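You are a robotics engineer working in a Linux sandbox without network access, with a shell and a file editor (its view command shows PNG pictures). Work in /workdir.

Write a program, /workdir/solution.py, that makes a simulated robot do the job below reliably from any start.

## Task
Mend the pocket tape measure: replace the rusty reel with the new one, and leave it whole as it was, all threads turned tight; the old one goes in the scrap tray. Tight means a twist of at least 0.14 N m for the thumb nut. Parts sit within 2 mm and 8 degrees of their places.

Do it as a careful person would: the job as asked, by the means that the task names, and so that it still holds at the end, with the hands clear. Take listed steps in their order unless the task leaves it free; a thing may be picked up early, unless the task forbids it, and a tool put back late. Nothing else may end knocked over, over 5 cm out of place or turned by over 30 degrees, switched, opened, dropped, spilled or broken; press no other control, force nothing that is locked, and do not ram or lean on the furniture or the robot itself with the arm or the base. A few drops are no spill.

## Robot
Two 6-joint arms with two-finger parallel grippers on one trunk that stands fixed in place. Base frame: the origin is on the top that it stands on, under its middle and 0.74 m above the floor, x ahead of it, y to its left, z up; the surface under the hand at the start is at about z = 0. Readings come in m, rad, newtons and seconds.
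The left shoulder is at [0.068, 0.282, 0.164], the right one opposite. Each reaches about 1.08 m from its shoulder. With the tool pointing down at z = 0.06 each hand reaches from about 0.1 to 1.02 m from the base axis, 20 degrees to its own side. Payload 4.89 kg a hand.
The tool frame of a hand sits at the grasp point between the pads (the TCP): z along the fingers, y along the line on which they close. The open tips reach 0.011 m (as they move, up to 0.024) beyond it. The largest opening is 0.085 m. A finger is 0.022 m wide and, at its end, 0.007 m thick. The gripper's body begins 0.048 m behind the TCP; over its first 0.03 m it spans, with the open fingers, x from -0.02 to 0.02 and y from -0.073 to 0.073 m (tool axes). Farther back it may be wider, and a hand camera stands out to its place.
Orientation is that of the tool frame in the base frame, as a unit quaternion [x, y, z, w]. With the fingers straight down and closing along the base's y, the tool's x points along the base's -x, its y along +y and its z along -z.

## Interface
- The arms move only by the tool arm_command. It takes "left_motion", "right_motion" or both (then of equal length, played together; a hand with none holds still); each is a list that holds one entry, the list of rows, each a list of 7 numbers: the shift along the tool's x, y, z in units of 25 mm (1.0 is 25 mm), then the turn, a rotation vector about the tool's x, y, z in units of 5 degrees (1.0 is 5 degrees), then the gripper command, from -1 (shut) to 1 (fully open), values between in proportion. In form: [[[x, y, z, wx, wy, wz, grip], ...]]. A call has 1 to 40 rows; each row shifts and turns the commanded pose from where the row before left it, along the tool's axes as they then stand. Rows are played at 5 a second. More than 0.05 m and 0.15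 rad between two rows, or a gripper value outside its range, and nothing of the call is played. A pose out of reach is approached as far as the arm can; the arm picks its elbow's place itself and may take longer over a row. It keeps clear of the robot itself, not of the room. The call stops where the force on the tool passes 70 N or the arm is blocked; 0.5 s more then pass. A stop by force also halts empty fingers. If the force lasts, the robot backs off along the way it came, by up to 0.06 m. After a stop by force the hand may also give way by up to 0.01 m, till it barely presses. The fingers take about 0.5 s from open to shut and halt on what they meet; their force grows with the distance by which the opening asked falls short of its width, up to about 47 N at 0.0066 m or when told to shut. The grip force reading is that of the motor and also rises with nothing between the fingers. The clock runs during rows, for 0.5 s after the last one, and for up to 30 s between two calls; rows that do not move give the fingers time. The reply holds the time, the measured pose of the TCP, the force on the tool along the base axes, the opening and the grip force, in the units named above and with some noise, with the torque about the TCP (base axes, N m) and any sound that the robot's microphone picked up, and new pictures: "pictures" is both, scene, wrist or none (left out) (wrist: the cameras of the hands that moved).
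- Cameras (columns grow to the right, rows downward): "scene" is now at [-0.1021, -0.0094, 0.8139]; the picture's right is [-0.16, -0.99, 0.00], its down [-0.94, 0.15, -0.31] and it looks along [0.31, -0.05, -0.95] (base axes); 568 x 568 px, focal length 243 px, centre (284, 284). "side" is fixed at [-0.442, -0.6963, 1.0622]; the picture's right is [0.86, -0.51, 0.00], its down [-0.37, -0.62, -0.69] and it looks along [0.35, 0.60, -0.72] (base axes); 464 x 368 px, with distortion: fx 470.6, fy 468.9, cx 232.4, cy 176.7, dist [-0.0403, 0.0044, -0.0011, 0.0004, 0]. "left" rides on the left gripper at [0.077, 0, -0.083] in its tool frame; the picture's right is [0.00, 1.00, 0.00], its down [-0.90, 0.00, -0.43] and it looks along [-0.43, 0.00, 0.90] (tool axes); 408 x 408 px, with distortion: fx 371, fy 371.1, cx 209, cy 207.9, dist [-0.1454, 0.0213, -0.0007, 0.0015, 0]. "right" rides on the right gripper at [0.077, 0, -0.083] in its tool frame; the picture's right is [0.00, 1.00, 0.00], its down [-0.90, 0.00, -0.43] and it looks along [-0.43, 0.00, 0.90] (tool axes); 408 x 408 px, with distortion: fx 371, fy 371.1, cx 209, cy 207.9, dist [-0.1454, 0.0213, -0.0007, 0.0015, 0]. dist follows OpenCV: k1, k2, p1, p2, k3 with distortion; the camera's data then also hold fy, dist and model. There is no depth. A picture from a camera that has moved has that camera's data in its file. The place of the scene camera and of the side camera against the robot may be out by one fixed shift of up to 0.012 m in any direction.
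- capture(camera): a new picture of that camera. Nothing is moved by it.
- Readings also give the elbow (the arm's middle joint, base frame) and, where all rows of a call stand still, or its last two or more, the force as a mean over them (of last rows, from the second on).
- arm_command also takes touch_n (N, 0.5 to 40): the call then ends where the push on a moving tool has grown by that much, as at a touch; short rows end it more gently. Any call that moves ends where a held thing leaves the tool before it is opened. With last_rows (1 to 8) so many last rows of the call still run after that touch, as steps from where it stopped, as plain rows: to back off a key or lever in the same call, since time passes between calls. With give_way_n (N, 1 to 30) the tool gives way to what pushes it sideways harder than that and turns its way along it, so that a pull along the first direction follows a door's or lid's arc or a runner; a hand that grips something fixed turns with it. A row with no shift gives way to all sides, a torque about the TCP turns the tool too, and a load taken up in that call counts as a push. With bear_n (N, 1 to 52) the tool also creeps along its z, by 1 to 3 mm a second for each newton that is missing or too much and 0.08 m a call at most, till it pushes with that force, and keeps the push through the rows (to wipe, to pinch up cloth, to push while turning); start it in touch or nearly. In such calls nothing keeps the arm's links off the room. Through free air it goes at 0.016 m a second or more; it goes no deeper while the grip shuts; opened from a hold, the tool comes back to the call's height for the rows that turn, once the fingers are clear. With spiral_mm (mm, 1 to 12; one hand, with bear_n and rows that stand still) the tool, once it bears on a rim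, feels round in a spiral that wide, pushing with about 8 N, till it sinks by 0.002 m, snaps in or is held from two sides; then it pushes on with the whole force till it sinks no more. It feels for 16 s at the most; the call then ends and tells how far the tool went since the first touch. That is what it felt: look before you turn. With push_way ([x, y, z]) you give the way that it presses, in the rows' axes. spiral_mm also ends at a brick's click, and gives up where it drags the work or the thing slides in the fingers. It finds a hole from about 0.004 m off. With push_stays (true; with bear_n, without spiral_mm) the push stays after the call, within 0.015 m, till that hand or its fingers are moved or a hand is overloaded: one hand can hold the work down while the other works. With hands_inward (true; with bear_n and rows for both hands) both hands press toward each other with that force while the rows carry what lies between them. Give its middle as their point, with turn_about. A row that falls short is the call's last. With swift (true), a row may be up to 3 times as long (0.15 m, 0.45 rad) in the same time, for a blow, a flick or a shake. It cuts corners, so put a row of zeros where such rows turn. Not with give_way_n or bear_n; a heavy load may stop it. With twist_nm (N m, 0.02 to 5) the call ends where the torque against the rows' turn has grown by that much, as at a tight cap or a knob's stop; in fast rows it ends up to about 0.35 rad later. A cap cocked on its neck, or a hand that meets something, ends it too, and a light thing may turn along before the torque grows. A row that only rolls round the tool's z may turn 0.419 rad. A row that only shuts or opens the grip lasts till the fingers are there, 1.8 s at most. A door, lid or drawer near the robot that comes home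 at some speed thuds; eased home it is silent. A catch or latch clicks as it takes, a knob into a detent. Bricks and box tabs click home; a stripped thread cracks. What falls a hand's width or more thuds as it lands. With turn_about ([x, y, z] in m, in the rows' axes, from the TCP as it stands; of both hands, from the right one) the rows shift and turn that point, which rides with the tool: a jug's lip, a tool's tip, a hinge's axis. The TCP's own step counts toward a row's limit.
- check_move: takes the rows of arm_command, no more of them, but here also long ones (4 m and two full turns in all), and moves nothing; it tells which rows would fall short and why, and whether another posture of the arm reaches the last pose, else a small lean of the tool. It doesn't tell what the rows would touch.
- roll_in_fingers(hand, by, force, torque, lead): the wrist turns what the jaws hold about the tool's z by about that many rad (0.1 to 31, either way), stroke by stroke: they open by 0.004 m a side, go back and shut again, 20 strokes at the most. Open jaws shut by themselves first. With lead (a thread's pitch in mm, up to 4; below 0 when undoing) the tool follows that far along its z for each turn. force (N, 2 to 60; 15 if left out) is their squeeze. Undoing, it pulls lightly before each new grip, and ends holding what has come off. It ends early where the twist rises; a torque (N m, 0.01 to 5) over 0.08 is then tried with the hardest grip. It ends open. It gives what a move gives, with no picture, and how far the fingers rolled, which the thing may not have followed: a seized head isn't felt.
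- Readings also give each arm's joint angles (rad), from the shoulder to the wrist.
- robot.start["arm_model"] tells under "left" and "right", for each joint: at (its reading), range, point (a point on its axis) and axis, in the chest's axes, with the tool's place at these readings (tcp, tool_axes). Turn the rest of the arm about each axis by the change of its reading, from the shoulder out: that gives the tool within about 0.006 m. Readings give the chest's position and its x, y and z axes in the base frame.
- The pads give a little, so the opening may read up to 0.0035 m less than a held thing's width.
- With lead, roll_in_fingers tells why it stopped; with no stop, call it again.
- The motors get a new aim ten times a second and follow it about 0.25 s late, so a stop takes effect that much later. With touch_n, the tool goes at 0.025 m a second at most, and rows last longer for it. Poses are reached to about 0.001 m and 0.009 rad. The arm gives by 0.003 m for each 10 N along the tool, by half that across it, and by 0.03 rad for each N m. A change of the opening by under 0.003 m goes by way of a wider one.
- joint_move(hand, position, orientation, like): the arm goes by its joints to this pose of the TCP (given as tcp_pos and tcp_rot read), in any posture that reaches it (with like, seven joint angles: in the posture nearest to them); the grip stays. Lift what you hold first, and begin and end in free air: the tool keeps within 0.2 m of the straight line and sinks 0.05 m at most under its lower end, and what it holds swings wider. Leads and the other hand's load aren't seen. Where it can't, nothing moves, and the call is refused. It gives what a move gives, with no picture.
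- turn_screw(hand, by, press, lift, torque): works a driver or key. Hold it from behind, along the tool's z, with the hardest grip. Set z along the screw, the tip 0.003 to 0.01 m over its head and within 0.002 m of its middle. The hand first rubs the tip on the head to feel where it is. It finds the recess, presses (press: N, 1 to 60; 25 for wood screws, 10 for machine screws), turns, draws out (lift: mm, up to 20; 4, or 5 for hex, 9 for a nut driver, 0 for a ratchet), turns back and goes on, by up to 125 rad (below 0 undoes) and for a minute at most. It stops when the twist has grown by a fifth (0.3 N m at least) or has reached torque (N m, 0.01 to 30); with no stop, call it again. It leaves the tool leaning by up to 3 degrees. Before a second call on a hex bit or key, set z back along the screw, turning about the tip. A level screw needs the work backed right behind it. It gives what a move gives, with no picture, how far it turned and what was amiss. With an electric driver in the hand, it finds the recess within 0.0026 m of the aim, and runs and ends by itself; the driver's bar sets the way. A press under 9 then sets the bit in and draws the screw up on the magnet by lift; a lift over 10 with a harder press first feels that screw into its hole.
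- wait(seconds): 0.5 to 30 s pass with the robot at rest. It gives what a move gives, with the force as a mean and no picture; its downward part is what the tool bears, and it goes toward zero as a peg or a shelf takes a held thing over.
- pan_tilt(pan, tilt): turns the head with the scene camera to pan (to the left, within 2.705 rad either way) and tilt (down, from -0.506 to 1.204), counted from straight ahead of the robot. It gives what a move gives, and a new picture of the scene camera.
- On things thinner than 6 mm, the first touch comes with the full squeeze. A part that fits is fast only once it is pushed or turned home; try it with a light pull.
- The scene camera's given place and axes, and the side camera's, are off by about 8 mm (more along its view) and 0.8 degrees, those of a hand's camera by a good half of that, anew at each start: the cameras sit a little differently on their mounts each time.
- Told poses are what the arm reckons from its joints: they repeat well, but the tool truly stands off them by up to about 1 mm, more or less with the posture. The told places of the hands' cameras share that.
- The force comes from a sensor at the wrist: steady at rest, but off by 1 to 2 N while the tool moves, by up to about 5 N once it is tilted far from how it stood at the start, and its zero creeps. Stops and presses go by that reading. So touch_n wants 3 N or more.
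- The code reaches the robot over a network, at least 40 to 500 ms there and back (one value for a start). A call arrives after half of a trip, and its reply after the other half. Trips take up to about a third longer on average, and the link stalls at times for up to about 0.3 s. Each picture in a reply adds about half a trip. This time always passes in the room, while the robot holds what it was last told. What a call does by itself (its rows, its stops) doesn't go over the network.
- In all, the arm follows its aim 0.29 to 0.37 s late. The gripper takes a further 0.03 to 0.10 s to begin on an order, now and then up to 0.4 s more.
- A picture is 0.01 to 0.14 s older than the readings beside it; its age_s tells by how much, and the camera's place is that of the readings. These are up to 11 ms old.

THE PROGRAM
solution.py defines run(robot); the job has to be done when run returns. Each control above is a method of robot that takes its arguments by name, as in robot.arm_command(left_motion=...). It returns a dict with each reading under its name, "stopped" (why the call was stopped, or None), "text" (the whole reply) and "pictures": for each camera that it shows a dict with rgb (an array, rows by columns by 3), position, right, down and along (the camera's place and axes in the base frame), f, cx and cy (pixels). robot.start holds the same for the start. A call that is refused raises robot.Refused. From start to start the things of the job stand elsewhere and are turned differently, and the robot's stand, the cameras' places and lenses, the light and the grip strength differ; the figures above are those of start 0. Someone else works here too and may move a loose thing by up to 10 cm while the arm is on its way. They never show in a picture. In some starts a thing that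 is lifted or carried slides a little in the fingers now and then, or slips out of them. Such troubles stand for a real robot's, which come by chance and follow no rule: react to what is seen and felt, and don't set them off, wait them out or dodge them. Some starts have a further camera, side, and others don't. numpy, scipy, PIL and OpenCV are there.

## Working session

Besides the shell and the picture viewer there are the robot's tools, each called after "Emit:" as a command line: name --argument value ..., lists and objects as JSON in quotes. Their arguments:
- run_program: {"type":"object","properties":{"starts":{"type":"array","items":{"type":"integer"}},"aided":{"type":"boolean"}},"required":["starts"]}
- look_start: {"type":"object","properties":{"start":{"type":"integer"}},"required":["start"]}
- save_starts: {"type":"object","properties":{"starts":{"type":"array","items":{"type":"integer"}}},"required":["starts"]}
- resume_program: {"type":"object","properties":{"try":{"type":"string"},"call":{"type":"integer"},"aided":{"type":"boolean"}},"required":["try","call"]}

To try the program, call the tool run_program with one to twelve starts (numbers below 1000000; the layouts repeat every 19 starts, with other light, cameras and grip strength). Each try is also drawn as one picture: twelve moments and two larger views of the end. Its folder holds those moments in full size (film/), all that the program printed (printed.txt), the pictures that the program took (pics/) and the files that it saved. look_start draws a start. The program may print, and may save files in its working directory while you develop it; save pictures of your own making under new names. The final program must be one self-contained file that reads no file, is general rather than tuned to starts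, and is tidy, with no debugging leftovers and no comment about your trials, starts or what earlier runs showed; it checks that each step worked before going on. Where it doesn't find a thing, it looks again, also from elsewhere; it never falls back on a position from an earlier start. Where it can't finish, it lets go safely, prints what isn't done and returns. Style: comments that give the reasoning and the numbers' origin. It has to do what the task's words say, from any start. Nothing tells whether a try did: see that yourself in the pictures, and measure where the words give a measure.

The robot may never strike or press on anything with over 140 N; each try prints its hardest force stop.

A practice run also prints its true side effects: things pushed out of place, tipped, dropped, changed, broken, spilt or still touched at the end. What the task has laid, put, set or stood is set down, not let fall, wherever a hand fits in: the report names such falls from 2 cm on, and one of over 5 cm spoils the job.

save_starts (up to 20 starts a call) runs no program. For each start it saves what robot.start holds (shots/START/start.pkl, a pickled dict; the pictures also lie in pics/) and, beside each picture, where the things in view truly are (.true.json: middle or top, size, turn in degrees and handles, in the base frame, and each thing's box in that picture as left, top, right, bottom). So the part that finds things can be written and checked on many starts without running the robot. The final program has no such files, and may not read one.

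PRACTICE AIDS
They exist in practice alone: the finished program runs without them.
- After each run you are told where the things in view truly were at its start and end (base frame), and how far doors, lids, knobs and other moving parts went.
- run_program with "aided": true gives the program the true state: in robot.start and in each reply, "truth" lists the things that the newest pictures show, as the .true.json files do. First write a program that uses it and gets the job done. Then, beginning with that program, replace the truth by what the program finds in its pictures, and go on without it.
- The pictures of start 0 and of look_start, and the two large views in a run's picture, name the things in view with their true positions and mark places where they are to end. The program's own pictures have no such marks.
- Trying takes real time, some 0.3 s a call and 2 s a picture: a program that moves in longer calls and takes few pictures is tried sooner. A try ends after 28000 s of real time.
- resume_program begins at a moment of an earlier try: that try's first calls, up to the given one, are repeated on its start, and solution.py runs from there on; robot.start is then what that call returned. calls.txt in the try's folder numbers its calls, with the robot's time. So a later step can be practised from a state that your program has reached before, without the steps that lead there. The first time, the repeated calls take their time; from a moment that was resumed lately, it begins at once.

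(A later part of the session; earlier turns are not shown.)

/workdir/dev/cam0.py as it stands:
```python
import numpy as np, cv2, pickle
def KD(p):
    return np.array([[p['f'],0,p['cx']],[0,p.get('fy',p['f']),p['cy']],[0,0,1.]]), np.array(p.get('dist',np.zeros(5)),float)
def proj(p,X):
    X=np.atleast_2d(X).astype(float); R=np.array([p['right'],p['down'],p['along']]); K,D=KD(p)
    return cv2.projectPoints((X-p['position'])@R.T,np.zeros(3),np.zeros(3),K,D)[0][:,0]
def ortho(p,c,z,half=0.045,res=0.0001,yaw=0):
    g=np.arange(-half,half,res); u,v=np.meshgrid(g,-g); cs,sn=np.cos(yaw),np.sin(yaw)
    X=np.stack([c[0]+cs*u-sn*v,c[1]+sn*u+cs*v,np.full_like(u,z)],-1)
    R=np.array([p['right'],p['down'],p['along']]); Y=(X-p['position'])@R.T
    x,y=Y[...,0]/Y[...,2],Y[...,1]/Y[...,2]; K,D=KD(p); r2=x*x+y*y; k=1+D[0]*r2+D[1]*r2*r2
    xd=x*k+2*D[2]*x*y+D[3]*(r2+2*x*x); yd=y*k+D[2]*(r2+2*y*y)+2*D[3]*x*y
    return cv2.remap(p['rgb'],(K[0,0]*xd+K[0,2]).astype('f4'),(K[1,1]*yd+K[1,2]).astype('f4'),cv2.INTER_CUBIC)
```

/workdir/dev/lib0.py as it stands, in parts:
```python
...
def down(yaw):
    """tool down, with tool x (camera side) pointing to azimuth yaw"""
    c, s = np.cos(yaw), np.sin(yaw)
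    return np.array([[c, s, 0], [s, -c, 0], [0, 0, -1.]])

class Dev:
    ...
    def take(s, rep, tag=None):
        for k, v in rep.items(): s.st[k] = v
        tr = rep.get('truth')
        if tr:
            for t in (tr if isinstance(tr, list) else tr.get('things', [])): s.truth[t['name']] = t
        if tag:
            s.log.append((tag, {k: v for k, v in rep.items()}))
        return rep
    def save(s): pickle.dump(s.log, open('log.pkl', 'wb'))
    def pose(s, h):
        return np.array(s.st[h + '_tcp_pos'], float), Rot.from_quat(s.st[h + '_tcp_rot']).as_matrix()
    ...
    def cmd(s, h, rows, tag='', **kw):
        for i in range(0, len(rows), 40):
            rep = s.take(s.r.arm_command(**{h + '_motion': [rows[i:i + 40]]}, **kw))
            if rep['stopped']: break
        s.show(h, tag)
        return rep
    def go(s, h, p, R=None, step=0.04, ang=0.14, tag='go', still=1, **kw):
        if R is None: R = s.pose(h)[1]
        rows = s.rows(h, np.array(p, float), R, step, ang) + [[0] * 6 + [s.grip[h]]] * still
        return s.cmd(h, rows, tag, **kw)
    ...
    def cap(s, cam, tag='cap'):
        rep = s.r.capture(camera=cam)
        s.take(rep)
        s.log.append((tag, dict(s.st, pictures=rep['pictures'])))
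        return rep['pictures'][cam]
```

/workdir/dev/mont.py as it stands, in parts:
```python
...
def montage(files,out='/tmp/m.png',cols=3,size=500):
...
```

View /tmp/m.png

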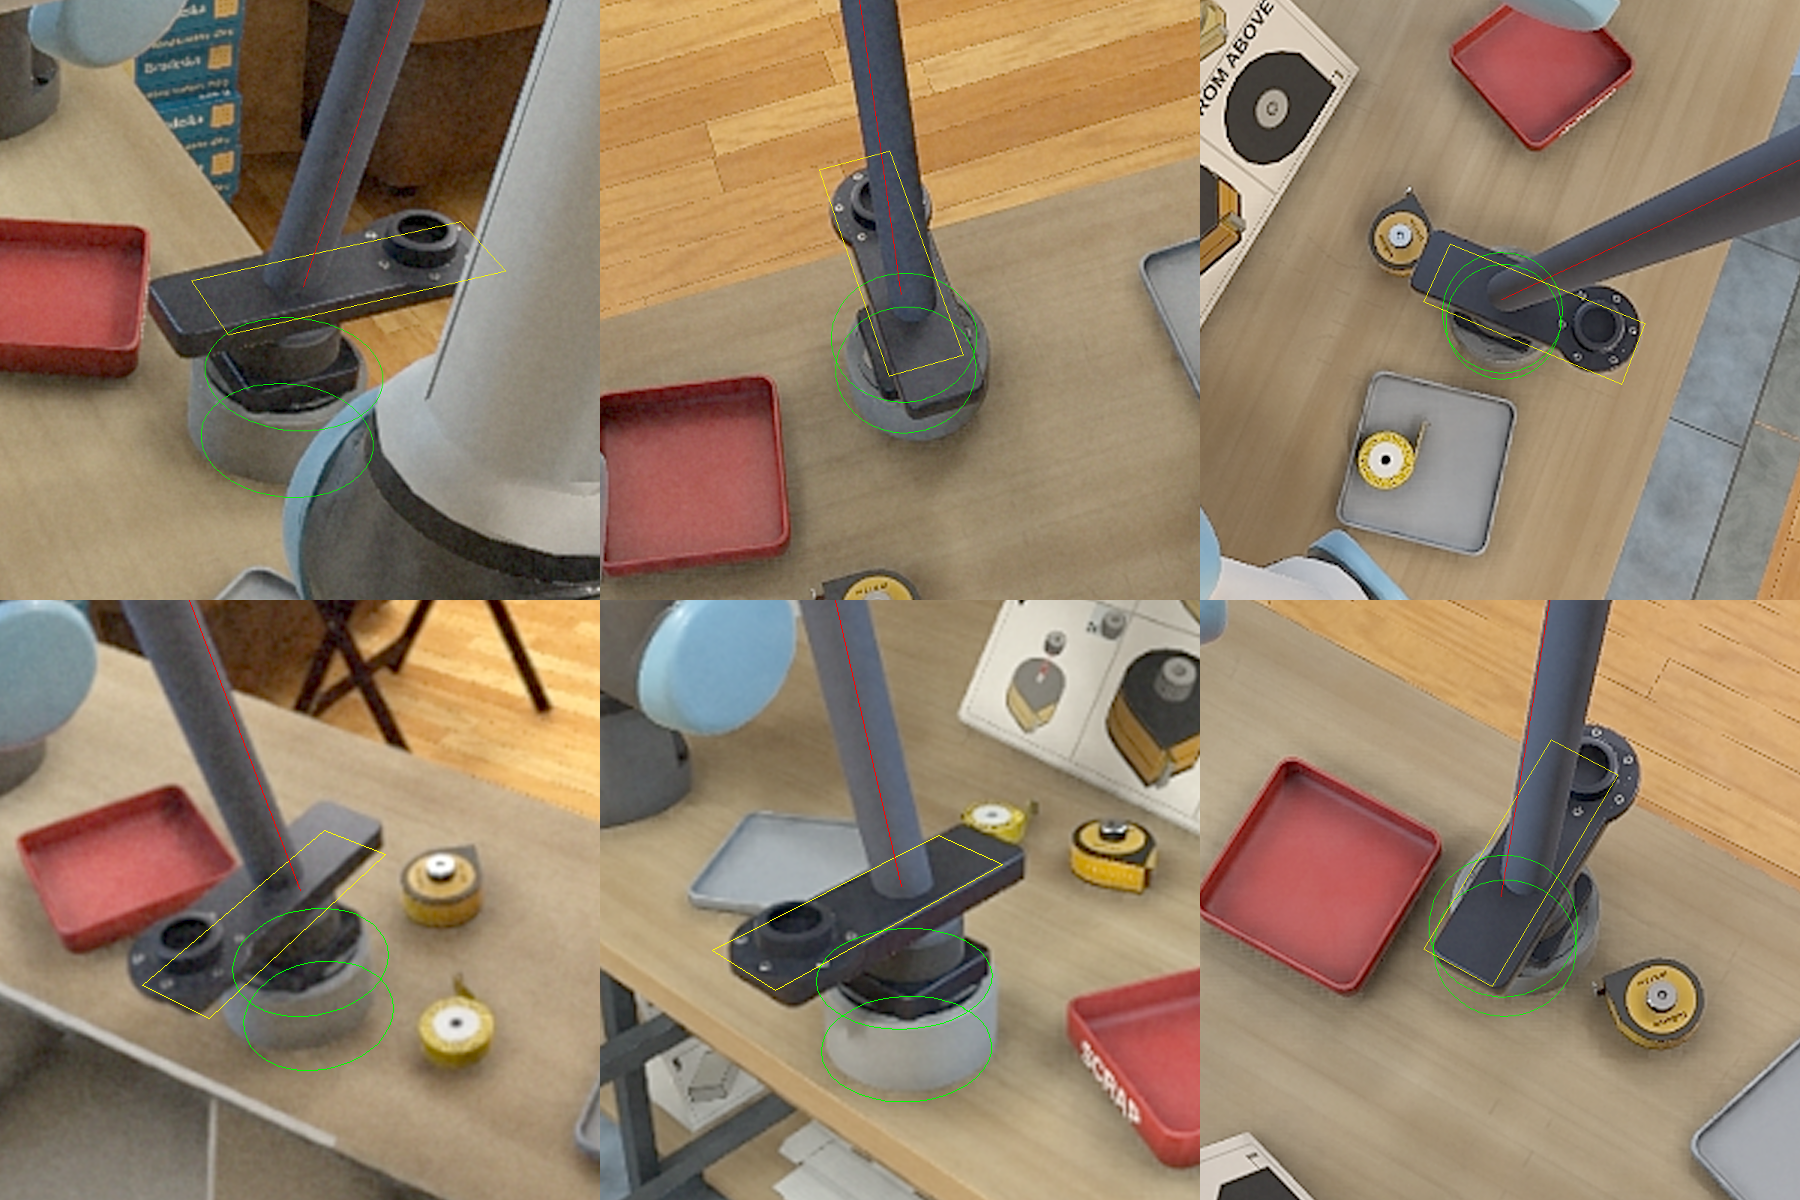

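```bash
cd /workdir/dev; cat > /tmp/o.py <<'E'
import sys; sys.path.insert(0,'/workdir/dev')
from cam0 import *; from mont import montage
L=pickle.load(open('/workdir/runs/008_start9/log.pkl','rb'))
P=[e[1]['pictures']['right'] for e in L]
ims=[]
for i,c,z,yaw in [(2,(.1855,-.0075),.025,-87),(8,(.1855,-.0075),.021,-87),(13,(.1855,-.0075),.012,-87),(16,(.1855,-.0075),.012,-87),(17,(.2434,.1095),.018,-138),(19,(.2434,.1095),.018,-138)]:
    im=np.ascontiguousarray(ortho(P[i],c,z,res=.00015,yaw=np.radians(yaw))[...,::-1])
    for k in range(-4,5):
        u=int(300+k*10/.15)
        for j in range(-4,5): cv2.drawMarker(im,(u,int(300+j*10/.15)),(0,255,0),0,6 if k or j else 20,1)
    ims.append(im)
montage(ims,cols=3,size=600)
E
python3 /tmp/o.py
```

```text
(no output)
```

View /tmp/m.png

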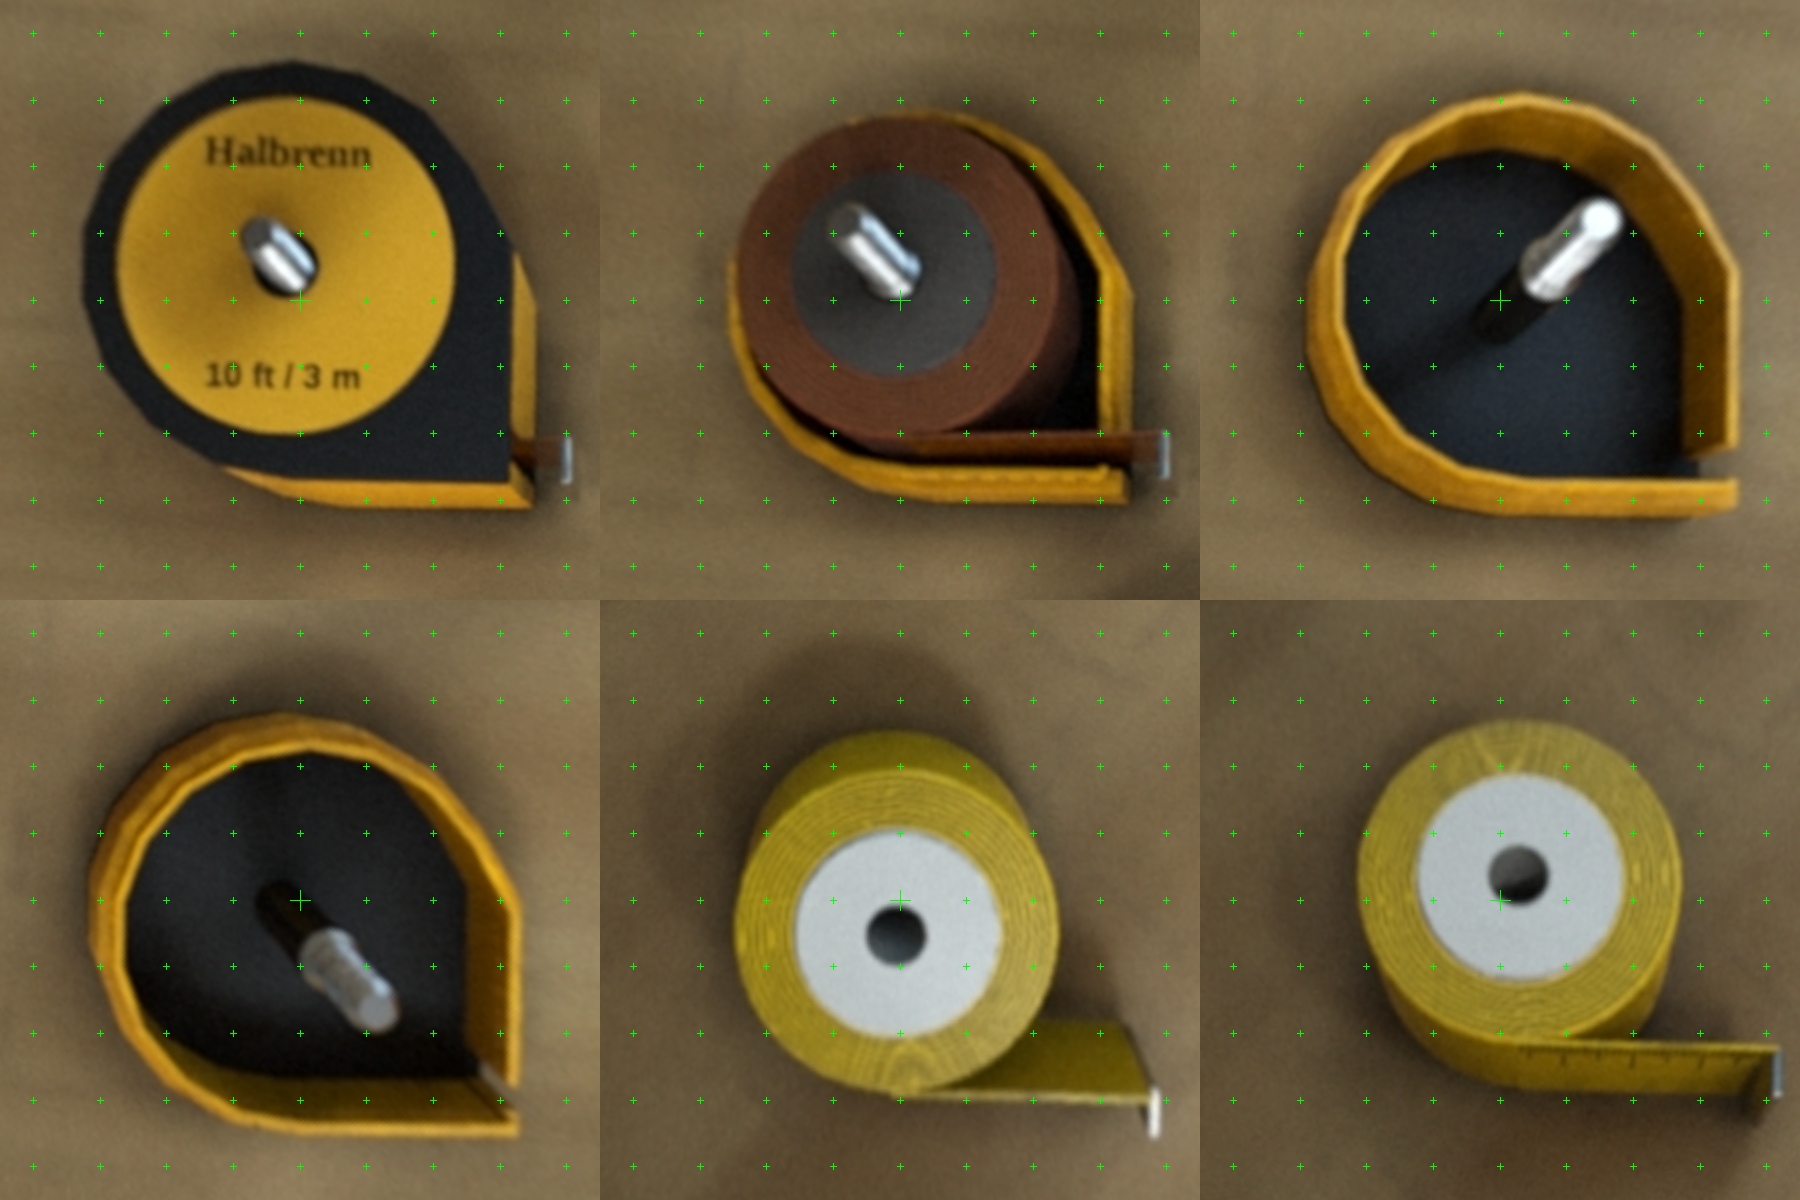

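```bash
cd /workdir/dev; cat > kin0.py <<'E'
def links(side, base, p, R, width=0.085):
    p = np.atleast_2d(p); R = R.reshape(-1, 3, 3)
    a = R[:, :, 2]; up = np.array([0, 0, 1.])
    w3 = p - 0.242 * a
    rel = w3[:, :2] - base
    r = np.hypot(*rel.T)
    pan = np.arctan2(rel[:, 1], rel[:, 0]) + side * np.arcsin(np.minimum(0.134 / r, 1))
    e = np.stack([np.cos(pan), np.sin(pan), 0 * pan], 1)
    m = side * np.stack([np.sin(pan), -np.cos(pan), 0 * pan], 1)
    d = side * np.cross(m, a); d /= np.linalg.norm(d, axis=1, keepdims=True)
    w2 = w3 - 0.1 * d; w1 = w2 - 0.127 * m
    S = np.array([base[0], base[1], 0.164]) + 0 * p
    rho = ((w1 - S) * e).sum(1); h = w1[:, 2] - 0.164
    L = np.hypot(rho, h)
    elbow = np.arccos(np.clip((L**2 - 0.425**2 - 0.392**2) / (2 * 0.425 * 0.392), -1, 1))
    lift = np.arctan2(rho, h) - np.arctan2(0.392 * np.sin(elbow), 0.425 + 0.392 * np.cos(elbow))
    E = S + 0.425 * (np.sin(lift)[:, None] * e + np.cos(lift)[:, None] * up)
    q6 = np.arctan2((np.cross(-d, R[:, :, 0]) * a).sum(1), -(d * R[:, :, 0]).sum(1))
    T = lambda x, y, z: p + R @ np.array([x, y, z])
    y = width / 2
    caps = dict(base=(S - 0.164 * up, S - 0.12 * up, 0.076), turret=(S - 0.1 * up, S + 0.02 * up, 0.06),
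        shoulder=(S + 0.04 * m, S + 0.158 * m, 0.06), upper=(S + 0.138 * m, E + 0.138 * m, 0.052),
        elbow=(E + 0.02 * m, E + 0.15 * m, 0.057), fore=(E + 0.007 * m, w1, 0.04),
        w1=(w1 - 0.02 * m, w2, 0.042), w2=(w2 - 0.02 * d, w3, 0.042), w3=(T(0, 0, -0.262), T(0, 0, -0.115), 0.042),
        knuckles=(T(0, -0.036 - 0.33 * y, -0.062), T(0, 0.036 + 0.33 * y, -0.062), 0.024),
        body=(T(0, -0.03, -0.09), T(0, 0.03, -0.09), 0.03),
        camera=(T(0.04, 0, -0.12), T(0.082, 0, -0.095), 0.024),
        f1=(T(0, y + 0.005, 0.008), T(0, 0.036 + 0.33 * y, -0.05), 0.014), f2=(T(0, -y - 0.005, 0.008), T(0, -0.036 - 0.33 * y, -0.05), 0.014))
    return dict(pan=pan, lift=lift, elbow=elbow, q6=q6, r=r), caps
def segdist(P, A, B):
    AB = B - A; t = np.clip(((P - A) * AB).sum(-1) / ((AB * AB).sum(-1) + 1e-12), 0, 1)
    return np.linalg.norm(P - A - t[..., None] * AB, axis=-1)
def capdist(c1, c2):
    return np.min([segdist(c1[0] + t * (c1[1] - c1[0]), c2[0], c2[1]) for t in np.linspace(0, 1, 13)], 0) - c1[2] - c2[2]
A_ = np.array
MAST = dict(pole=(A_([0, 0, .11]), A_([-.14, 0, .8]), .02), foot=(A_([0, 0, 0.]), A_([0, 0, .03]), .052),
            plate1=(A_([.058, .013, .1]), A_([-.1, .013, .1]), .013), plate2=(A_([.058, -.013, .1]), A_([-.1, -.013, .1]), .013))
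E
cat > e7.py <<'E'
def run(robot):
    d = Dev(robot); d.watch = []
    D = lambda y: down(np.radians(y))
    for h in ('left', 'right'):
        p, R = d.pose(h); d.go(h, [p[0] - 0.03, p[1], 0.36], still=0)
    d.go('left', [0.33, 0.66, 0.36], D(-150))
    d.go('right', [0.22, -0.1, 0.36], D(-150))
    d.go('right', [0.22, -0.1, 0.15], D(-150))
    h = 'right'
    rng = np.random.default_rng(1); out = []
    for i in range(150):
        t = np.array([rng.uniform(-0.05, 0.2), rng.uniform(-0.33, 0.4), rng.uniform(0.03, 0.12)]); y = rng.uniform(-290, 10)
        p0, R0 = d.pose(h)
        mid = np.array([0.22, np.clip(t[1], -0.2, 0.3), t[2]])
        rows = d.rows(h, mid, D(y), step=0.2, ang=0.5); k = len(rows)
        rows += d.rows(h, t, D(y), step=0.01, frm=(mid, D(y)))
        try: rep = robot.check_move(right_motion=[rows[:40]])
        except robot.Refused as e: print(e); continue
        out.append((p0, R0, rows[:40], rep['text']))
    pickle.dump((out, {k: v for k, v in d.st.items() if k != 'pictures'}), open('checks.pkl', 'wb'))
    d.go('right', [0.22, -0.1, 0.07], D(-150), still=0)
    def rd(tag):
        p, R = d.pose(h); print(tag, np.round(p * 1000, 1), np.round(R[:2, 2] * 1000), round(np.degrees(np.arctan2(R[1,0],R[0,0])), 1))
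    d.show = lambda h, tag='': rd(tag)
    for i in range(3): d.take(robot.wait(seconds=0.5)); rd('wait')
    Rz = D(-150)
    def step(v, n=1, still=0):
        r = [float(x) for x in Rz.T @ np.array(v) / 25 / n]
        d.cmd(h, [r + [0, 0, 0, 1]] * n + [[0] * 6 + [1]] * still, str(v))
    for v in [(.3, 0, 0)] * 4 + [(-.3, 0, 0)] * 4 + [(0, .3, 0)] * 4 + [(0, -.3, 0)] * 4 + [(0, 0, -1)] * 3 + [(0, 0, 3)]: step(v)
    for v in [(0, 0, -20), (0, 0, 20), (30, 0, 0), (-30, 0, 0), (0, 30, 0), (0, -30, 0)]: step(v, 4, 1)
    d.cap('scene'); d.cap('side')
    d.save()
E
cat lib0.py e7.py > ../solution.py
```

```text
(no output)
```

Emit:
run_program --starts '[9]'

```text
start 9: the program ran to its end; ended at 94 s after 187 calls; force stops 0; side effects: none; picture: runs/009_start9/film.png
truly, at the start (base frame, m): tape measure case middle [0.185, -0.008, 0.017], turned -136.0 degrees; new reel middle [0.235, 0.107, 0.009], turned -138.0 degrees; tape measure cover middle [0.185, -0.008, 0.018], turned -136.0 degrees; thumb nut middle [0.186, -0.007, 0.031], turned -136.0 degrees; scrap tray top [0.177, -0.176, 0.004], turned -64.0 degrees; pocket tape measure leaflet middle [0.436, 0.001, 0.133], turned -93.0 degrees
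truly, at the end (base frame, m): tape measure case middle [0.185, -0.008, 0.017], turned -136.0 degrees; new reel middle [0.235, 0.107, 0.009], turned -138.0 degrees; tape measure cover middle [0.185, -0.008, 0.018], turned -136.0 degrees; thumb nut middle [0.186, -0.007, 0.031], turned -136.0 degrees; scrap tray top [0.177, -0.176, 0.004], turned -64.0 degrees; scrap tray middle [0.177, -0.176, 0.013], turned -64.0 degrees; pocket tape measure leaflet middle [0.436, 0.001, 0.133], turned -93.0 degrees; refill tray middle [0.161, 0.254, 0.006], turned -93.0 degrees; blue tray middle [0.213, 0.833, 0.015], turned -90.0 degrees
[1] go l [495.7 195.2 360.2] y-180.0 F[0.4, 0.1, -0.6] Mz0.0 w85.3  
[3] go r [ 602.6 -407.7  360.2] y180.0 F[0.0, -0.4, 0.4] Mz-0.02 w85.3  
[6] go l [329.2 660.3 359.9] y-149.9 F[0.3, 0.0, -0.3] Mz-0.01 w85.3  
[10] go r [ 219.7 -100.4  359.6] y-149.9 F[0.3, -0.4, -0.6] Mz-0.02 w85.3  
[13] go r [219.3 -99.7 150.5] y-150.0 F[-0.1, -0.8, 0.4] Mz0.01 w85.3  
[56] go r [220.3 -98.9  70.2] y-150.0 F[0.2, 0.2, -0.1] Mz-0.01 w85.3  
wait [220.  -99.8  69.9] [-4.  1.] -150.0
wait [219.9 -99.8  69.9] [-4.  1.] -150.0
wait [220.  -99.8  69.9] [-4.  1.] -150.0
(0.3, 0, 0) [220.  -99.8  69.9] [-4.  1.] -150.0
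(0.3, 0, 0) [220.9 -99.1  70.1] [-4.  1.] -150.0
(0.3, 0, 0) [220.9 -99.1  70.1] [-4.  1.] -150.0
(0.3, 0, 0) [220.9 -99.1  70.1] [-4.  1.] -150.0
(-0.3, 0, 0) [220.9 -99.1  70.1] [-4.  1.] -150.0
(-0.3, 0, 0) [220.9 -99.1  70.1] [-4.  1.] -150.0
(-0.3, 0, 0) [220.9 -99.1  70.1] [-4.  1.] -150.0
(-0.3, 0, 0) [220.9 -99.1  70.1] [-4.  1.] -150.0
(0, 0.3, 0) [219.9 -99.   70.2] [-4.  1.] -150.0
(0, 0.3, 0) [219.9 -99.   70.2] [-4.  1.] -150.0
(0, 0.3, 0) [219.9 -99.   70.2] [-4.  1.] -150.0
(0, 0.3, 0) [220.3 -98.   70.1] [-4.  1.] -150.0
(0, -0.3, 0) [220.  -98.7  70.1] [-4.  1.] -150.0
(0, -0.3, 0) [220.  -98.5  70.1] [-4.  1.] -150.0
(0, -0.3, 0) [220.1 -98.5  70.1] [-4.  1.] -150.0
(0, -0.3, 0) [220.5 -99.8  70. ] [-4.  1.] -150.0
(0, 0, -1) [220.2 -99.5  69.1] [-4.  1.] -150.0
(0, 0, -1) [220.5 -99.6  67.9] [-4.  1.] -150.0
(0, 0, -1) [220.6 -99.5  67. ] [-4.  1.] -150.0
(0, 0, 3) [220.4 -99.4  70. ] [-2.  1.] -150.0
(0, 0, -20) [220.3 -99.7  50.1] [-4.  1.] -150.0
(0, 0, 20) [220.3 -99.5  70.2] [-4.  1.] -150.0
(30, 0, 0) [250.5 -99.4  70.1] [-4.  1.] -150.0
(-30, 0, 0) [220.4 -99.3  69.9] [-4.  1.] -150.0
(0, 30, 0) [220.6 -69.2  70.2] [-4.  1.] -150.0
(0, -30, 0) [220.1 -99.   70.1] [-4.  1.] -150.0
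```

```bash
cd /workdir/runs/; r=$(ls | tail -1); echo $r; head -12 $r/printed.txt; cd ../dev; cat > /tmp/c.py <<'E'
exec(open('/workdir/dev/lib0.py').read()); exec(open('/workdir/dev/kin0.py').read())
import re,sys
np.set_printoptions(precision=3)
out,st=pickle.load(open(f'/workdir/runs/{sys.argv[1]}/checks.pkl','rb'))
qL,cL=links(1,np.array([.06,.42]),np.array(st['left_tcp_pos']),Rot.from_quat(st['left_tcp_rot']).as_matrix()); print(qL,st['left_joint angles'])
qR,cR=links(-1,np.array([.06,-.42]),np.array(st['right_tcp_pos']),Rot.from_quat(st['right_tcp_rot']).as_matrix()); print(qR,st['right_joint angles'])
okmin={}
for p,R,rows,text in out:
    P=[];RR=[]
    for r in rows:
        p=p+R@np.array(r[:3])*.025; R=R@Rot.from_rotvec(np.radians(np.array(r[3:6])*5)).as_matrix(); P.append(p);RR.append(R)
    q,c=links(-1,np.array([.06,-.42]),np.array(P),np.array(RR))
    ds={}
    for k,a in c.items():
        for j,b in list(MAST.items())+[('L'+x,y) for x,y in cL.items()]: ds[k,j]=capdist(a,b)
        if k in('w1','w2','w3','knuckles','body','camera','f1','f2'):
            for j in('base','turret','shoulder','upper')+(('fore',) if k not in('w1','w2') else ()): ds[k,j]=capdist(a,c[j])
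    m=re.search(r'\(row (\d+): ([^;]*);([^;]*)',text)
    n=int(m.group(1))-1 if m else len(rows)
    for k,v in ds.items():
        if n>0: okmin[k]=min(okmin.get(k,9),v[:n].min())
    if m:
        o=sorted((round(float(v[n]),3),k) for k,v in ds.items() if not k[1].startswith('plate'))[:2]
        print(P[n],m.group(2)[:40],m.group(3)[10:17],'q6 %.2f el %.2f'%(q['q6'][n],q['elbow'][n]),o)
print(sorted((round(float(v),3),k) for k,v in okmin.items())[:22])
E
python3 /tmp/c.py $r | cut -c1-900 | head -80
```

```text
009_start9
[1] go l [495.7 195.2 360.2] y-180.0 F[0.4, 0.1, -0.6] Mz0.0 w85.3  
[3] go r [ 602.6 -407.7  360.2] y180.0 F[0.0, -0.4, 0.4] Mz-0.02 w85.3  
[6] go l [329.2 660.3 359.9] y-149.9 F[0.3, 0.0, -0.3] Mz-0.01 w85.3  
[10] go r [ 219.7 -100.4  359.6] y-149.9 F[0.3, -0.4, -0.6] Mz-0.02 w85.3  
[13] go r [219.3 -99.7 150.5] y-150.0 F[-0.1, -0.8, 0.4] Mz0.01 w85.3  
[56] go r [220.3 -98.9  70.2] y-150.0 F[0.2, 0.2, -0.1] Mz-0.01 w85.3  
wait [220.  -99.8  69.9] [-4.  1.] -150.0
wait [219.9 -99.8  69.9] [-4.  1.] -150.0
wait [220.  -99.8  69.9] [-4.  1.] -150.0
(0.3, 0, 0) [220.  -99.8  69.9] [-4.  1.] -150.0
(0.3, 0, 0) [220.9 -99.1  70.1] [-4.  1.] -150.0
(0.3, 0, 0) [220.9 -99.1  70.1] [-4.  1.] -150.0
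{'pan': array([1.108]), 'lift': array([-0.371]), 'elbow': array([1.834]), 'q6': array([0.582]), 'r': array([0.361])} [-1.108, -0.372, 0.0, 1.834, 1.461, 1.571, -0.583]
{'pan': array([0.723]), 'lift': array([-0.277]), 'elbow': array([2.325]), 'q6': array([0.199]), 'r': array([0.358])} [0.723, -0.278, 0.0, 2.325, 2.046, 1.567, 0.197]
[0.22  0.233 0.061] the arm would meet the other arm 0.023 m q6 -1.50 el 1.58 [(-0.0, ('w3', 'Lupper')), (0.002, ('w2', 'Lupper'))]
[ 0.038 -0.021  0.104] the arm would meet the robot's body 0.006 m q6 1.06 el 2.31 [(-0.011, ('camera', 'pole')), (-0.002, ('body', 'pole'))]
[ 0.161 -0.249  0.098] the arm would meet the robot's body 0.008 m q6 -0.60 el 2.70 [(0.0, ('camera', 'shoulder')), (0.022, ('camera', 'upper'))]
[0.22  0.246 0.057] the arm would meet the other arm 0.041 m q6 0.68 el 1.54 [(-0.011, ('body', 'Lshoulder')), (-0.01, ('knuckles', 'Lshoulder'))]
[ 0.082 -0.036  0.048] the arm would meet the robot's body 0.012 m q6 1.70 el 2.42 [(-0.024, ('camera', 'pole')), (0.03, ('f2', 'foot'))]
[0.22  0.2   0.095] the arm would meet the other arm 0.021 m q6 1.96 el 1.65 [(0.007, ('camera', 'Lupper')), (0.014, ('camera', 'Lshoulder'))]
[0.22  0.237 0.085] the arm would meet the other arm 0.02 m  q6 -1.75 el 1.54 [(-0.011, ('knuckles', 'Lshoulder')), (-0.005, ('w3', 'Lupper'))]
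[0.018 0.056 0.071] the arm would meet the robot's body 0.005 m q6 2.97 el 2.15 [(-0.016, ('w2', 'pole')), (-0.005, ('w1', 'pole'))]
[0.22  0.292 0.083] the arm would meet the other arm 0.086 m q6 1.72 el 1.35 [(-0.051, ('camera', 'Lupper')), (-0.046, ('camera', 'Lshoulder'))]
[0.22  0.268 0.091] the arm would meet the other arm 0.062 m q6 -1.05 el 1.43 [(-0.021, ('w2', 'Lupper')), (-0.021, ('w3', 'Lupper'))]
[0.22  0.185 0.068] the arm would meet the other arm 0.014 m q6 2.19 el 1.73 [(0.01, ('camera', 'Lshoulder')), (0.02, ('camera', 'Lupper'))]
[0.22  0.299 0.109] the arm would meet the other arm 0.11 m  q6 0.62 el 1.30 [(-0.071, ('knuckles', 'Lshoulder')), (-0.062, ('f1', 'Lshoulder'))]
[ 0.153 -0.242  0.088] the arm would meet the robot's body 0.01 m  q6 -1.49 el 2.72 [(0.017, ('knuckles', 'shoulder')), (0.025, ('knuckles', 'upper'))]
[0.22  0.3   0.044] the arm would meet the other arm 0.096 m q6 0.56 el 1.35 [(-0.051, ('body', 'Lshoulder')), (-0.049, ('w3', 'Lshoulder'))]
[0.22  0.22  0.114] the arm would meet the other arm 0.016 m q6 -1.16 el 1.57 [(0.003, ('w3', 'Lupper')), (0.005, ('w2', 'Lupper'))]
[ 0.18  -0.254  0.104] the arm would meet the robot's body 0.006 m q6 1.29 el 2.68 [(0.024, ('knuckles', 'shoulder')), (0.033, ('knuckles', 'upper'))]
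[ 0.181 -0.229  0.054] the arm would meet the robot's body 0.004 m q6 0.09 el 2.77 [(0.018, ('camera', 'shoulder')), (0.026, ('camera', 'upper'))]
[0.025 0.132 0.064] the arm would meet the robot's body 0.007 m q6 -0.49 el 1.95 [(-0.017, ('w2', 'pole')), (-0.005, ('w1', 'pole'))]
[0.22  0.227 0.093] the arm would meet the other arm 0.06 m  q6 2.37 el 1.57 [(-0.033, ('camera', 'Lshoulder')), (-0.03, ('camera', 'Lupper'))]
[ 0.054 -0.023  0.09 ] the arm would meet the robot's body 0.006 m q6 0.77 el 2.34 [(-0.002, ('f1', 'foot')), (0.001, ('knuckles', 'pole'))]
[0.22  0.283 0.095] the arm would meet the other arm 0.094 m q6 1.17 el 1.37 [(-0.058, ('knuckles', 'Lshoulder')), (-0.044, ('body', 'Lshoulder'))]
[ 0.072 -0.062  0.04 ] the arm would meet the robot's body 0.01 m  q6 2.01 el 2.50 [(-0.021, ('camera', 'pole')), (0.03, ('camera', 'foot'))]
[0.22  0.236 0.101] the arm would meet the other arm 0.029 m q6 -0.92 el 1.53 [(-0.005, ('w3', 'Lupper')), (-0.004, ('w2', 'Lupper'))]
[0.22  0.3   0.092] the arm would meet the other arm 0.108 m q6 0.47 el 1.31 [(-0.065, ('knuckles', 'Lshoulder')), (-0.058, ('body', 'Lshoulder'))]
[0.095 0.027 0.049] the arm would meet the robot's body 0.012 m q6 2.41 el 2.26 [(-0.014, ('f2', 'foot')), (0.005, ('knuckles', 'pole'))]
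[0.22  0.243 0.057] the arm would meet the other arm 0.035 m q6 -0.97 el 1.55 [(-0.006, ('w3', 'Lupper')), (-0.004, ('w2', 'Lupper'))]
[ 0.091 -0.22   0.117] the arm would meet the robot's body 0.011 m q6 0.51 el 2.65 [(0.011, ('camera', 'shoulder')), (0.024, ('camera', 'upper'))]
[0.22  0.288 0.041] the arm would meet the other arm 0.083 m q6 -0.76 el 1.40 [(-0.038, ('w3', 'Lshoulder')), (-0.03, ('w2', 'Lupper'))]
[ 0.045 -0.043  0.051] the arm would meet the robot's body 0.005 m q6 -1.24 el 2.44 [(0.009, ('w3', 'pole')), (0.01, ('f2', 'foot'))]
[0.22  0.3   0.086] the arm would meet the other arm 0.096 m q6 -0.54 el 1.32 [(-0.037, ('body', 'Lshoulder')), (-0.037, ('w3', 'Lshoulder'))]
[0.22  0.3   0.098] the arm would meet the other arm 0.111 m q6 1.21 el 1.30 [(-0.063, ('knuckles', 'Lshoulder')), (-0.053, ('body', 'Lshoulder'))]
[0.043 0.03  0.117] the arm would meet the robot's body 0.004 m q6 1.73 el 2.17 [(-0.007, ('f2', 'pole')), (-0.005, ('knuckles', 'pole'))]
[0.21  0.225 0.032] the arm would meet the other arm 0.009 m q6 0.72 el 1.63 [(0.004, ('w3', 'Lupper')), (0.008, ('w2', 'Lupper'))]
[0.092 0.018 0.041] the arm would meet the robot's body 0.004 m q6 1.94 el 2.29 [(-0.004, ('f2', 'foot')), (0.017, ('knuckles', 'pole'))]
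[0.193 0.205 0.084] the arm would meet the other arm 0.007 m q6 1.56 el 1.67 [(0.002, ('w3', 'Lupper')), (0.007, ('w2', 'Lupper'))]
[0.22  0.235 0.078] the arm would meet the other arm 0.024 m q6 -0.15 el 1.56 [(-0.003, ('w3', 'Lupper')), (-0.001, ('w2', 'Lupper'))]
[0.22  0.3   0.044] the arm would meet the other arm 0.093 m q6 0.42 el 1.35 [(-0.049, ('body', 'Lshoulder')), (-0.049, ('w3', 'Lshoulder'))]
[0.22  0.194 0.055] the arm would meet the other arm 0.021 m q6 2.32 el 1.71 [(-0.003, ('camera', 'Lshoulder')), (0.012, ('camera', 'Lupper'))]
[ 0.121 -0.201  0.047] the arm would meet the robot's body 0.012 m q6 -0.22 el 2.78 [(0.022, ('camera', 'shoulder')), (0.028, ('w2', 'upper'))]
[0.22  0.3   0.116] the arm would meet the other arm 0.095 m q6 -1.08 el 1.28 [(-0.035, ('w3', 'Lupper')), (-0.033, ('w2', 'Lupper'))]
[0.22  0.21  0.122] the arm would meet the other arm 0.045 m q6 2.45 el 1.59 [(-0.02, ('camera', 'Lupper')), (-0.004, ('camera', 'Lshoulder'))]
[ 0.076 -0.067  0.038] the arm would meet the robot's body 0.011 m q6 -0.08 el 2.51 [(-0.007, ('f1', 'foot')), (0.014, ('knuckles', 'pole'))]
[ 0.154 -0.218  0.049] the arm would meet the robot's body 0.01 m  q6 0.24 el 2.78 [(0.017, ('camera', 'shoulder')), (0.026, ('camera', 'upper'))]
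[0.22  0.22  0.077] the arm would meet the other arm 0.056 m q6 2.46 el 1.61 [(-0.034, ('camera', 'Lshoulder')), (-0.019, ('camera', 'Lupper'))]
[ 0.197 -0.231  0.038] the arm would meet the robot's body 0.007 m q6 -2.79 el 2.79 [(0.025, ('w2', 'upper')), (0.031, ('w1', 'turret'))]
[0.22  0.22  0.084] the arm would meet the other arm 0.048 m q6 2.21 el 1.60 [(-0.022, ('camera', 'Lshoulder')), (-0.019, ('camera', 'Lupper'))]
[ 0.121 -0.241  0.087] the arm would meet the robot's body 0.01 m  q6 -0.85 el 2.73 [(-0.002, ('camera', 'shoulder')), (0.014, ('knuckles', 'shoulder'))]
[0.22  0.259 0.101] the arm would meet the other arm 0.05 m  q6 -1.73 el 1.45 [(-0.031, ('knuckles', 'Lshoulder')), (-0.02, ('f2', 'Lshoulder'))]
[0.22  0.233 0.099] the arm would meet the other arm 0.027 m q6 -1.49 el 1.54 [(-0.004, ('w3', 'Lupper')), (-0.002, ('w2', 'Lupper'))]
[0.22  0.221 0.036] the arm would meet the other arm 0.034 m q6 2.17 el 1.64 [(-0.014, ('camera', 'Lshoulder')), (-0.002, ('camera', 'Lupper'))]
[0.067 0.072 0.08 ] the arm would meet the robot's body 0.004 m q6 0.59 el 2.11 [(-0.018, ('camera', 'pole')), (0.021, ('w1', 'pole'))]
[ 0.181 -0.257  0.065] the arm would meet the robot's body 0.007 m q6 -0.80 el 2.78 [(0.012, ('camera', 'shoulder')), (0.032, ('w1', 'turret'))]
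[ 0.14  -0.239  0.088] the arm would meet the robot's body 0.009 m q6 2.09 el 2.73 [(0.019, ('knuckles', 'shoulder')), (0.029, ('knuckles', 'upper'))]
[ 0.145 -0.221  0.054] the arm would meet the robot's body 0.011 m q6 -0.60 el 2.78 [(0.019, ('camera', 'shoulder')), (0.029, ('w2', 'upper'))]
[ 0.145 -0.234  0.103] the arm would meet the robot's body 0.003 m q6 -2.00 el 2.68 [(0.025, ('knuckles', 'shoulder')), (0.036, ('f1', 'shoulder'))]
[0.034 0.128 0.048] the arm would meet the robot's body 0.004 m q6 2.02 el 1.98 [(-0.015, ('w2', 'pole')), (-0.004, ('w1', 'pole'))]
[0.22  0.238 0.055] the arm would meet the other arm 0.015 m q6 -1.73 el 1.57 [(-0.003, ('w3', 'Lupper')), (-0.001, ('body', 'Lshoulder'))]
[ 0.179 -0.262  0.104] the arm would meet the robot's body 0.005 m q6 -2.15 el 2.68 [(0.02, ('knuckles', 'shoulder')), (0.03, ('f1', 'shoulder'))]
[ 0.041 -0.072  0.079] the arm would meet the robot's body 0.01 m  q6 0.91 el 2.47 [(-0.011, ('f1', 'foot')), (-0.005, ('knuckles', 'pole'))]
[0.22  0.3   0.092] the arm would meet the other arm 0.096 m q6 -1.27 el 1.31 [(-0.04, ('body', 'Lshoulder')), (-0.037, ('knuckles', 'Lshoulder'))]
[0.22  0.233 0.111] the arm would meet the other arm 0.021 m q6 -1.63 el 1.53 [(-0.005, ('knuckles', 'Lshoulder')), (-0.005, ('w3', 'Lupper'))]
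[0.067 0.018 0.065] the arm would meet the robot's body 0.011 m q6 -0.05 el 2.27 [(-0.02, ('f1', 'foot')), (-0.006, ('knuckles', 'pole'))]
[ 0.097 -0.233  0.073] the arm would meet the robot's body 0.012 m q6 -0.84 el 2.77 [(-0.004, ('camera', 'shoulder')), (0.019, ('knuckles', 'shoulder'))]
[0.22  0.3   0.067] the arm would meet the other arm 0.099 m q6 1.52 el 1.34 [(-0.053, ('body', 'Lshoulder')), (-0.046, ('w3', 'Lshoulder'))]
[0.22  0.3   0.088] the arm would meet the other arm 0.101 m q6 1.63 el 1.31 [(-0.055, ('camera', 'Lupper')), (-0.048, ('body', 'Lshoulder'))]
[ 0.191 -0.225  0.038] the arm would meet the robot's body 0.006 m q6 1.19 el 2.78 [(0.025, ('w2', 'upper')), (0.031, ('w1', 'turret'))]
[0.22  0.2   0.108] the arm would meet the other arm 0.04 m  q6 2.77 el 1.64 [(-0.002, ('camera', 'Lshoulder')), (0.004, ('camera', 'Lupper'))]
[0.056 0.045 0.053] the arm would meet the robot's body 0.004 m q6 1.16 el 2.21 [(-0.008, ('camera', 'pole')), (-0.002, ('f2', 'foot'))]
[ 0.132 -0.209  0.055] the arm would meet the robot's body 0.011 m q6 0.31 el 2.77 [(0.017, ('camera', 'shoulder')), (0.027, ('camera', 'upper'))]
[0.22  0.254 0.088] the arm would meet the other arm 0.048 m q6 0.12 el 1.48 [(-0.015, ('w3', 'Lupper')), (-0.014, ('w2', 'Lupper'))]
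[0.014 0.076 0.082] the arm would meet the robot's body 0.007 m q6 2.62 el 2.09 [(-0.02, ('w2', 'pole')), (-0.017, ('w1', 'pole'))]
[0.22  0.223 0.058] the arm would meet the other arm 0.013 m q6 1.15 el 1.61 [(0.007, ('knuckles', 'Lshoulder')), (0.008, ('w3', 'Lupper'))]
[0.22 0.3  0.03] the arm would meet the other arm 0.104 m q6 2.24 el 1.36 [(-0.064, ('camera', 'Lshoulder')), (-0.049, ('camera', 'Lupper'))]
[0.152 0.191 0.117] the arm would meet the other arm 0.006 m q6 -0.87 el 1.70 [(-0.006, ('w3', 'Lupper')), (0.0, ('w2', 'Lupper'))]
[0.183 0.198 0.102] the arm would meet the other arm 0.008 m q6 1.66 el 1.68 [(-0.0, ('w3', 'Lupper')), (0.005, ('w2', 'Lupper'))]
[0.22  0.256 0.11 ] the arm would meet the other arm 0.047 m q6 -1.68 el 1.45 [(-0.026, ('knuckles', 'Lshoulder')), (-0.017, ('f2', 'Lshoulder'))]
[ 0.192 -0.237  0.064] the arm would meet the robot's body 0.004 m q6 -0.16 el 2.75 [(0.017, ('camera', 'shoulder')), (0.027, ('camera', 'upper'))]
[0.22  0.24  0.032] the arm would meet the other arm 0.05 m  q6 2.19 el 1.58 [(-0.026, ('camera', 'Lshoulder')), (-0.016, ('camera', 'Lupper'))]
```

```bash
cd /workdir/dev; cat > /tmp/g.py <<'E'
import sys; sys.path.insert(0,'/workdir/dev')
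from cam0 import *; from mont import montage
from scipy.spatial.transform import Rotation as Rot
from scipy.optimize import least_squares
from scipy.ndimage import map_coordinates
np.set_printoptions(precision=4,suppress=True,linewidth=200)
L=pickle.load(open('/workdir/runs/008_start9/log.pkl','rb'))
P=[e[1]['pictures']['right'] for e in L]
def fixed(p,f):
    R=np.array([p['right'],p['down'],p['along']]).T; q=dict(p); q['position']=p['position']+R@f[:3]
    R=R@Rot.from_rotvec(f[3:]).as_matrix(); q['right'],q['down'],q['along']=R.T; return q
t=np.linspace(0,2*np.pi,60,endpoint=False); U=np.c_[np.cos(t),np.sin(t),0*t]
# view, object index, radius index, z, channel (falling outward)
W=np.array([1,0,-1.]); B=np.array([0,0,1.]); G=np.ones(3)/3
obs=[(i,0,0,.025,W) for i in(1,2,3)]+[(7,1,0,.014,W)]+[(i,2,1,.021,-W) for i in(8,9,10,11)]+[(i,3,1,.018,B) for i in(17,18,19)]+[(i,3,2,.018,-G) for i in(17,18,19)]+[(12+1,4,1,.022,-W)][:0]
obs=[(i,0,0,.025,W) for i in(1,2,3)]+[(7,1,0,.014,W)]+[(i,2,1,.021,-W) for i in(8,9,10)]+[(i,3,1,.018,B) for i in(17,18,19)]+[(i,3,2,.018,-G) for i in(17,18,19)]
for i,e in enumerate(L): print(i,e[0],end='; ')
E
python3 /tmp/g.py
```

```text
0 nut; 1 view; 2 view; 3 hold cover; 4 hold cover; 5 hold cover; 6 cover; 7 view; 8 view; 9 view; 10 hold reel; 11 hold reel; 12 tray; 13 view; 14 view; 15 view; 16 view; 17 view; 18 view; 19 view; 
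```

```bash
cd /workdir/dev; sed -i '/^obs=/d; /^for i,e in enumerate/d' /tmp/g.py; cat >> /tmp/g.py <<'E'
obs=[(i,0,0,.025,W) for i in(1,2,3)]+[(6,1,0,.014,W)]+[(i,2,1,.021,-W) for i in(7,8,9,10)]+[(i,3,1,.018,B) for i in(17,18,19)]+[(i,3,2,.018,-G) for i in(17,18,19)]
x=np.r_[np.zeros(6),.1855,-.0075,.11,-.06,.1855,-.0075,.2434,.1095,.0235,.0145,.0043]
x[2]=.009
def pts(x,o): return np.r_[x[6+2*o[1]:8+2*o[1]],o[3]]+U*x[14+o[2]]
def search(p,X,N,ch,k):
    u=proj(p,X); n=proj(p,X+N*1e-3)-u; T=proj(p,X+np.cross(N,[0,0,1])*1e-3)-u; T/=np.linalg.norm(T,axis=1)[:,None]
    n-=T*(n*T).sum(1)[:,None]; n/=np.linalg.norm(n,axis=1)[:,None]
    s=np.arange(-k,k+.01,.25); S=u[:,None]+n[:,None]*s[:,None]
    im=cv2.GaussianBlur(p['rgb'].astype('f4')@ch.astype('f4'),(0,0),.8)
    g=-np.gradient(map_coordinates(im,[S[...,1],S[...,0]],order=3),axis=1)
    return u+n*s[g.argmax(1)][:,None],n
for k in(16,12,8,4,3,2):
    M=[search(fixed(P[o[0]],x[:6]),pts(x,o),U,o[4],min(k,6) if o[2]==2 else k) for o in obs]
    def res(x): return np.concatenate([((proj(fixed(P[o[0]],x[:6]),pts(x,o))-m)*n).sum(1) for o,(m,n) in zip(obs,M)]+[x[:6]/[.01,.01,.01,.01,.01,.01]])
    r=least_squares(res,x,loss='cauchy',f_scale=k/6,x_scale=1e-3); x=r.x
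    print(k,np.median(abs(r.fun)),x*1000)
print([round(float(np.median(abs(a))),2) for a in r.fun[:-6].reshape(len(obs),-1)])
np.save('/tmp/fix.npy',x)
ims=[]
for i,c,z,yaw in [(2,x[6:8],.025,-87),(4,x[6:8]+[0,-.0004],.0697,-87),(13,x[6:8],.013,-87),(16,x[6:8],.013,-87),(14,x[6:8],.003,-87),(19,x[12:14],.018,-138)]:
    im=np.ascontiguousarray(ortho(fixed(P[i],x[:6]),c,z,half=.042,res=.00014,yaw=np.radians(yaw))[...,::-1])
    for k in range(-8,9):
        for j in range(-8,9): cv2.drawMarker(im,(int(300+k*5/.14),int(300+j*5/.14)),(0,255,0),0,20 if not(k or j) else 7 if k%2==0 and j%2==0 else 1,1)
    ims.append(im)
montage(ims,cols=3,size=600)
E
python3 /tmp/g.py
```

```text
16 0.6154160867766025 [  1.2441  -1.6489  11.1213   4.7872   5.0614   2.6148 185.8057  -6.7521 109.5649 -59.2394 185.2413  -7.7451 241.8654 109.544   22.7924  13.9739   3.4256]
12 0.39954051252812656 [  1.5576  -2.6014  10.1485  -0.1119   3.175    0.816  185.6818  -6.7881 109.4828 -59.3    185.1564  -7.7639 241.8177 109.5749  23.2041  14.3104   4.0888]
8 0.45604773489854117 [  1.5243  -2.6021  10.282   -0.1207   3.3621   0.6031 185.6749  -6.8065 109.4692 -59.2983 185.1362  -7.7944 241.8139 109.5813  23.1806  14.2996   4.0921]
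4 0.3250130434871941 [  1.463   -2.9406  10.1706  -1.879    3.6808   0.7979 185.6558  -6.8761 109.4498 -59.355  185.0344  -7.9468 241.8384 109.5752  23.2178  14.3106   4.0996]
3 0.27902064756647227 [  1.4519  -3.0672  10.2687  -2.4819   3.7287   0.6519 185.5966  -6.9353 109.4245 -59.3847 184.9628  -8.0556 241.8482 109.5879  23.2071  14.2747   4.1017]
2 0.23196004125782216 [  1.4994  -3.1166  10.2965  -2.5998   3.295    0.5619 185.5747  -6.9596 109.4155 -59.4259 184.9021  -8.144  241.87   109.5957  23.2012  14.2454   4.1127]
[0.25, 0.29, 0.2, 0.01, 1.64, 0.1, 1.58, 0.3, 0.26, 0.41, 0.36, 0.08, 0.18, 0.1]
```

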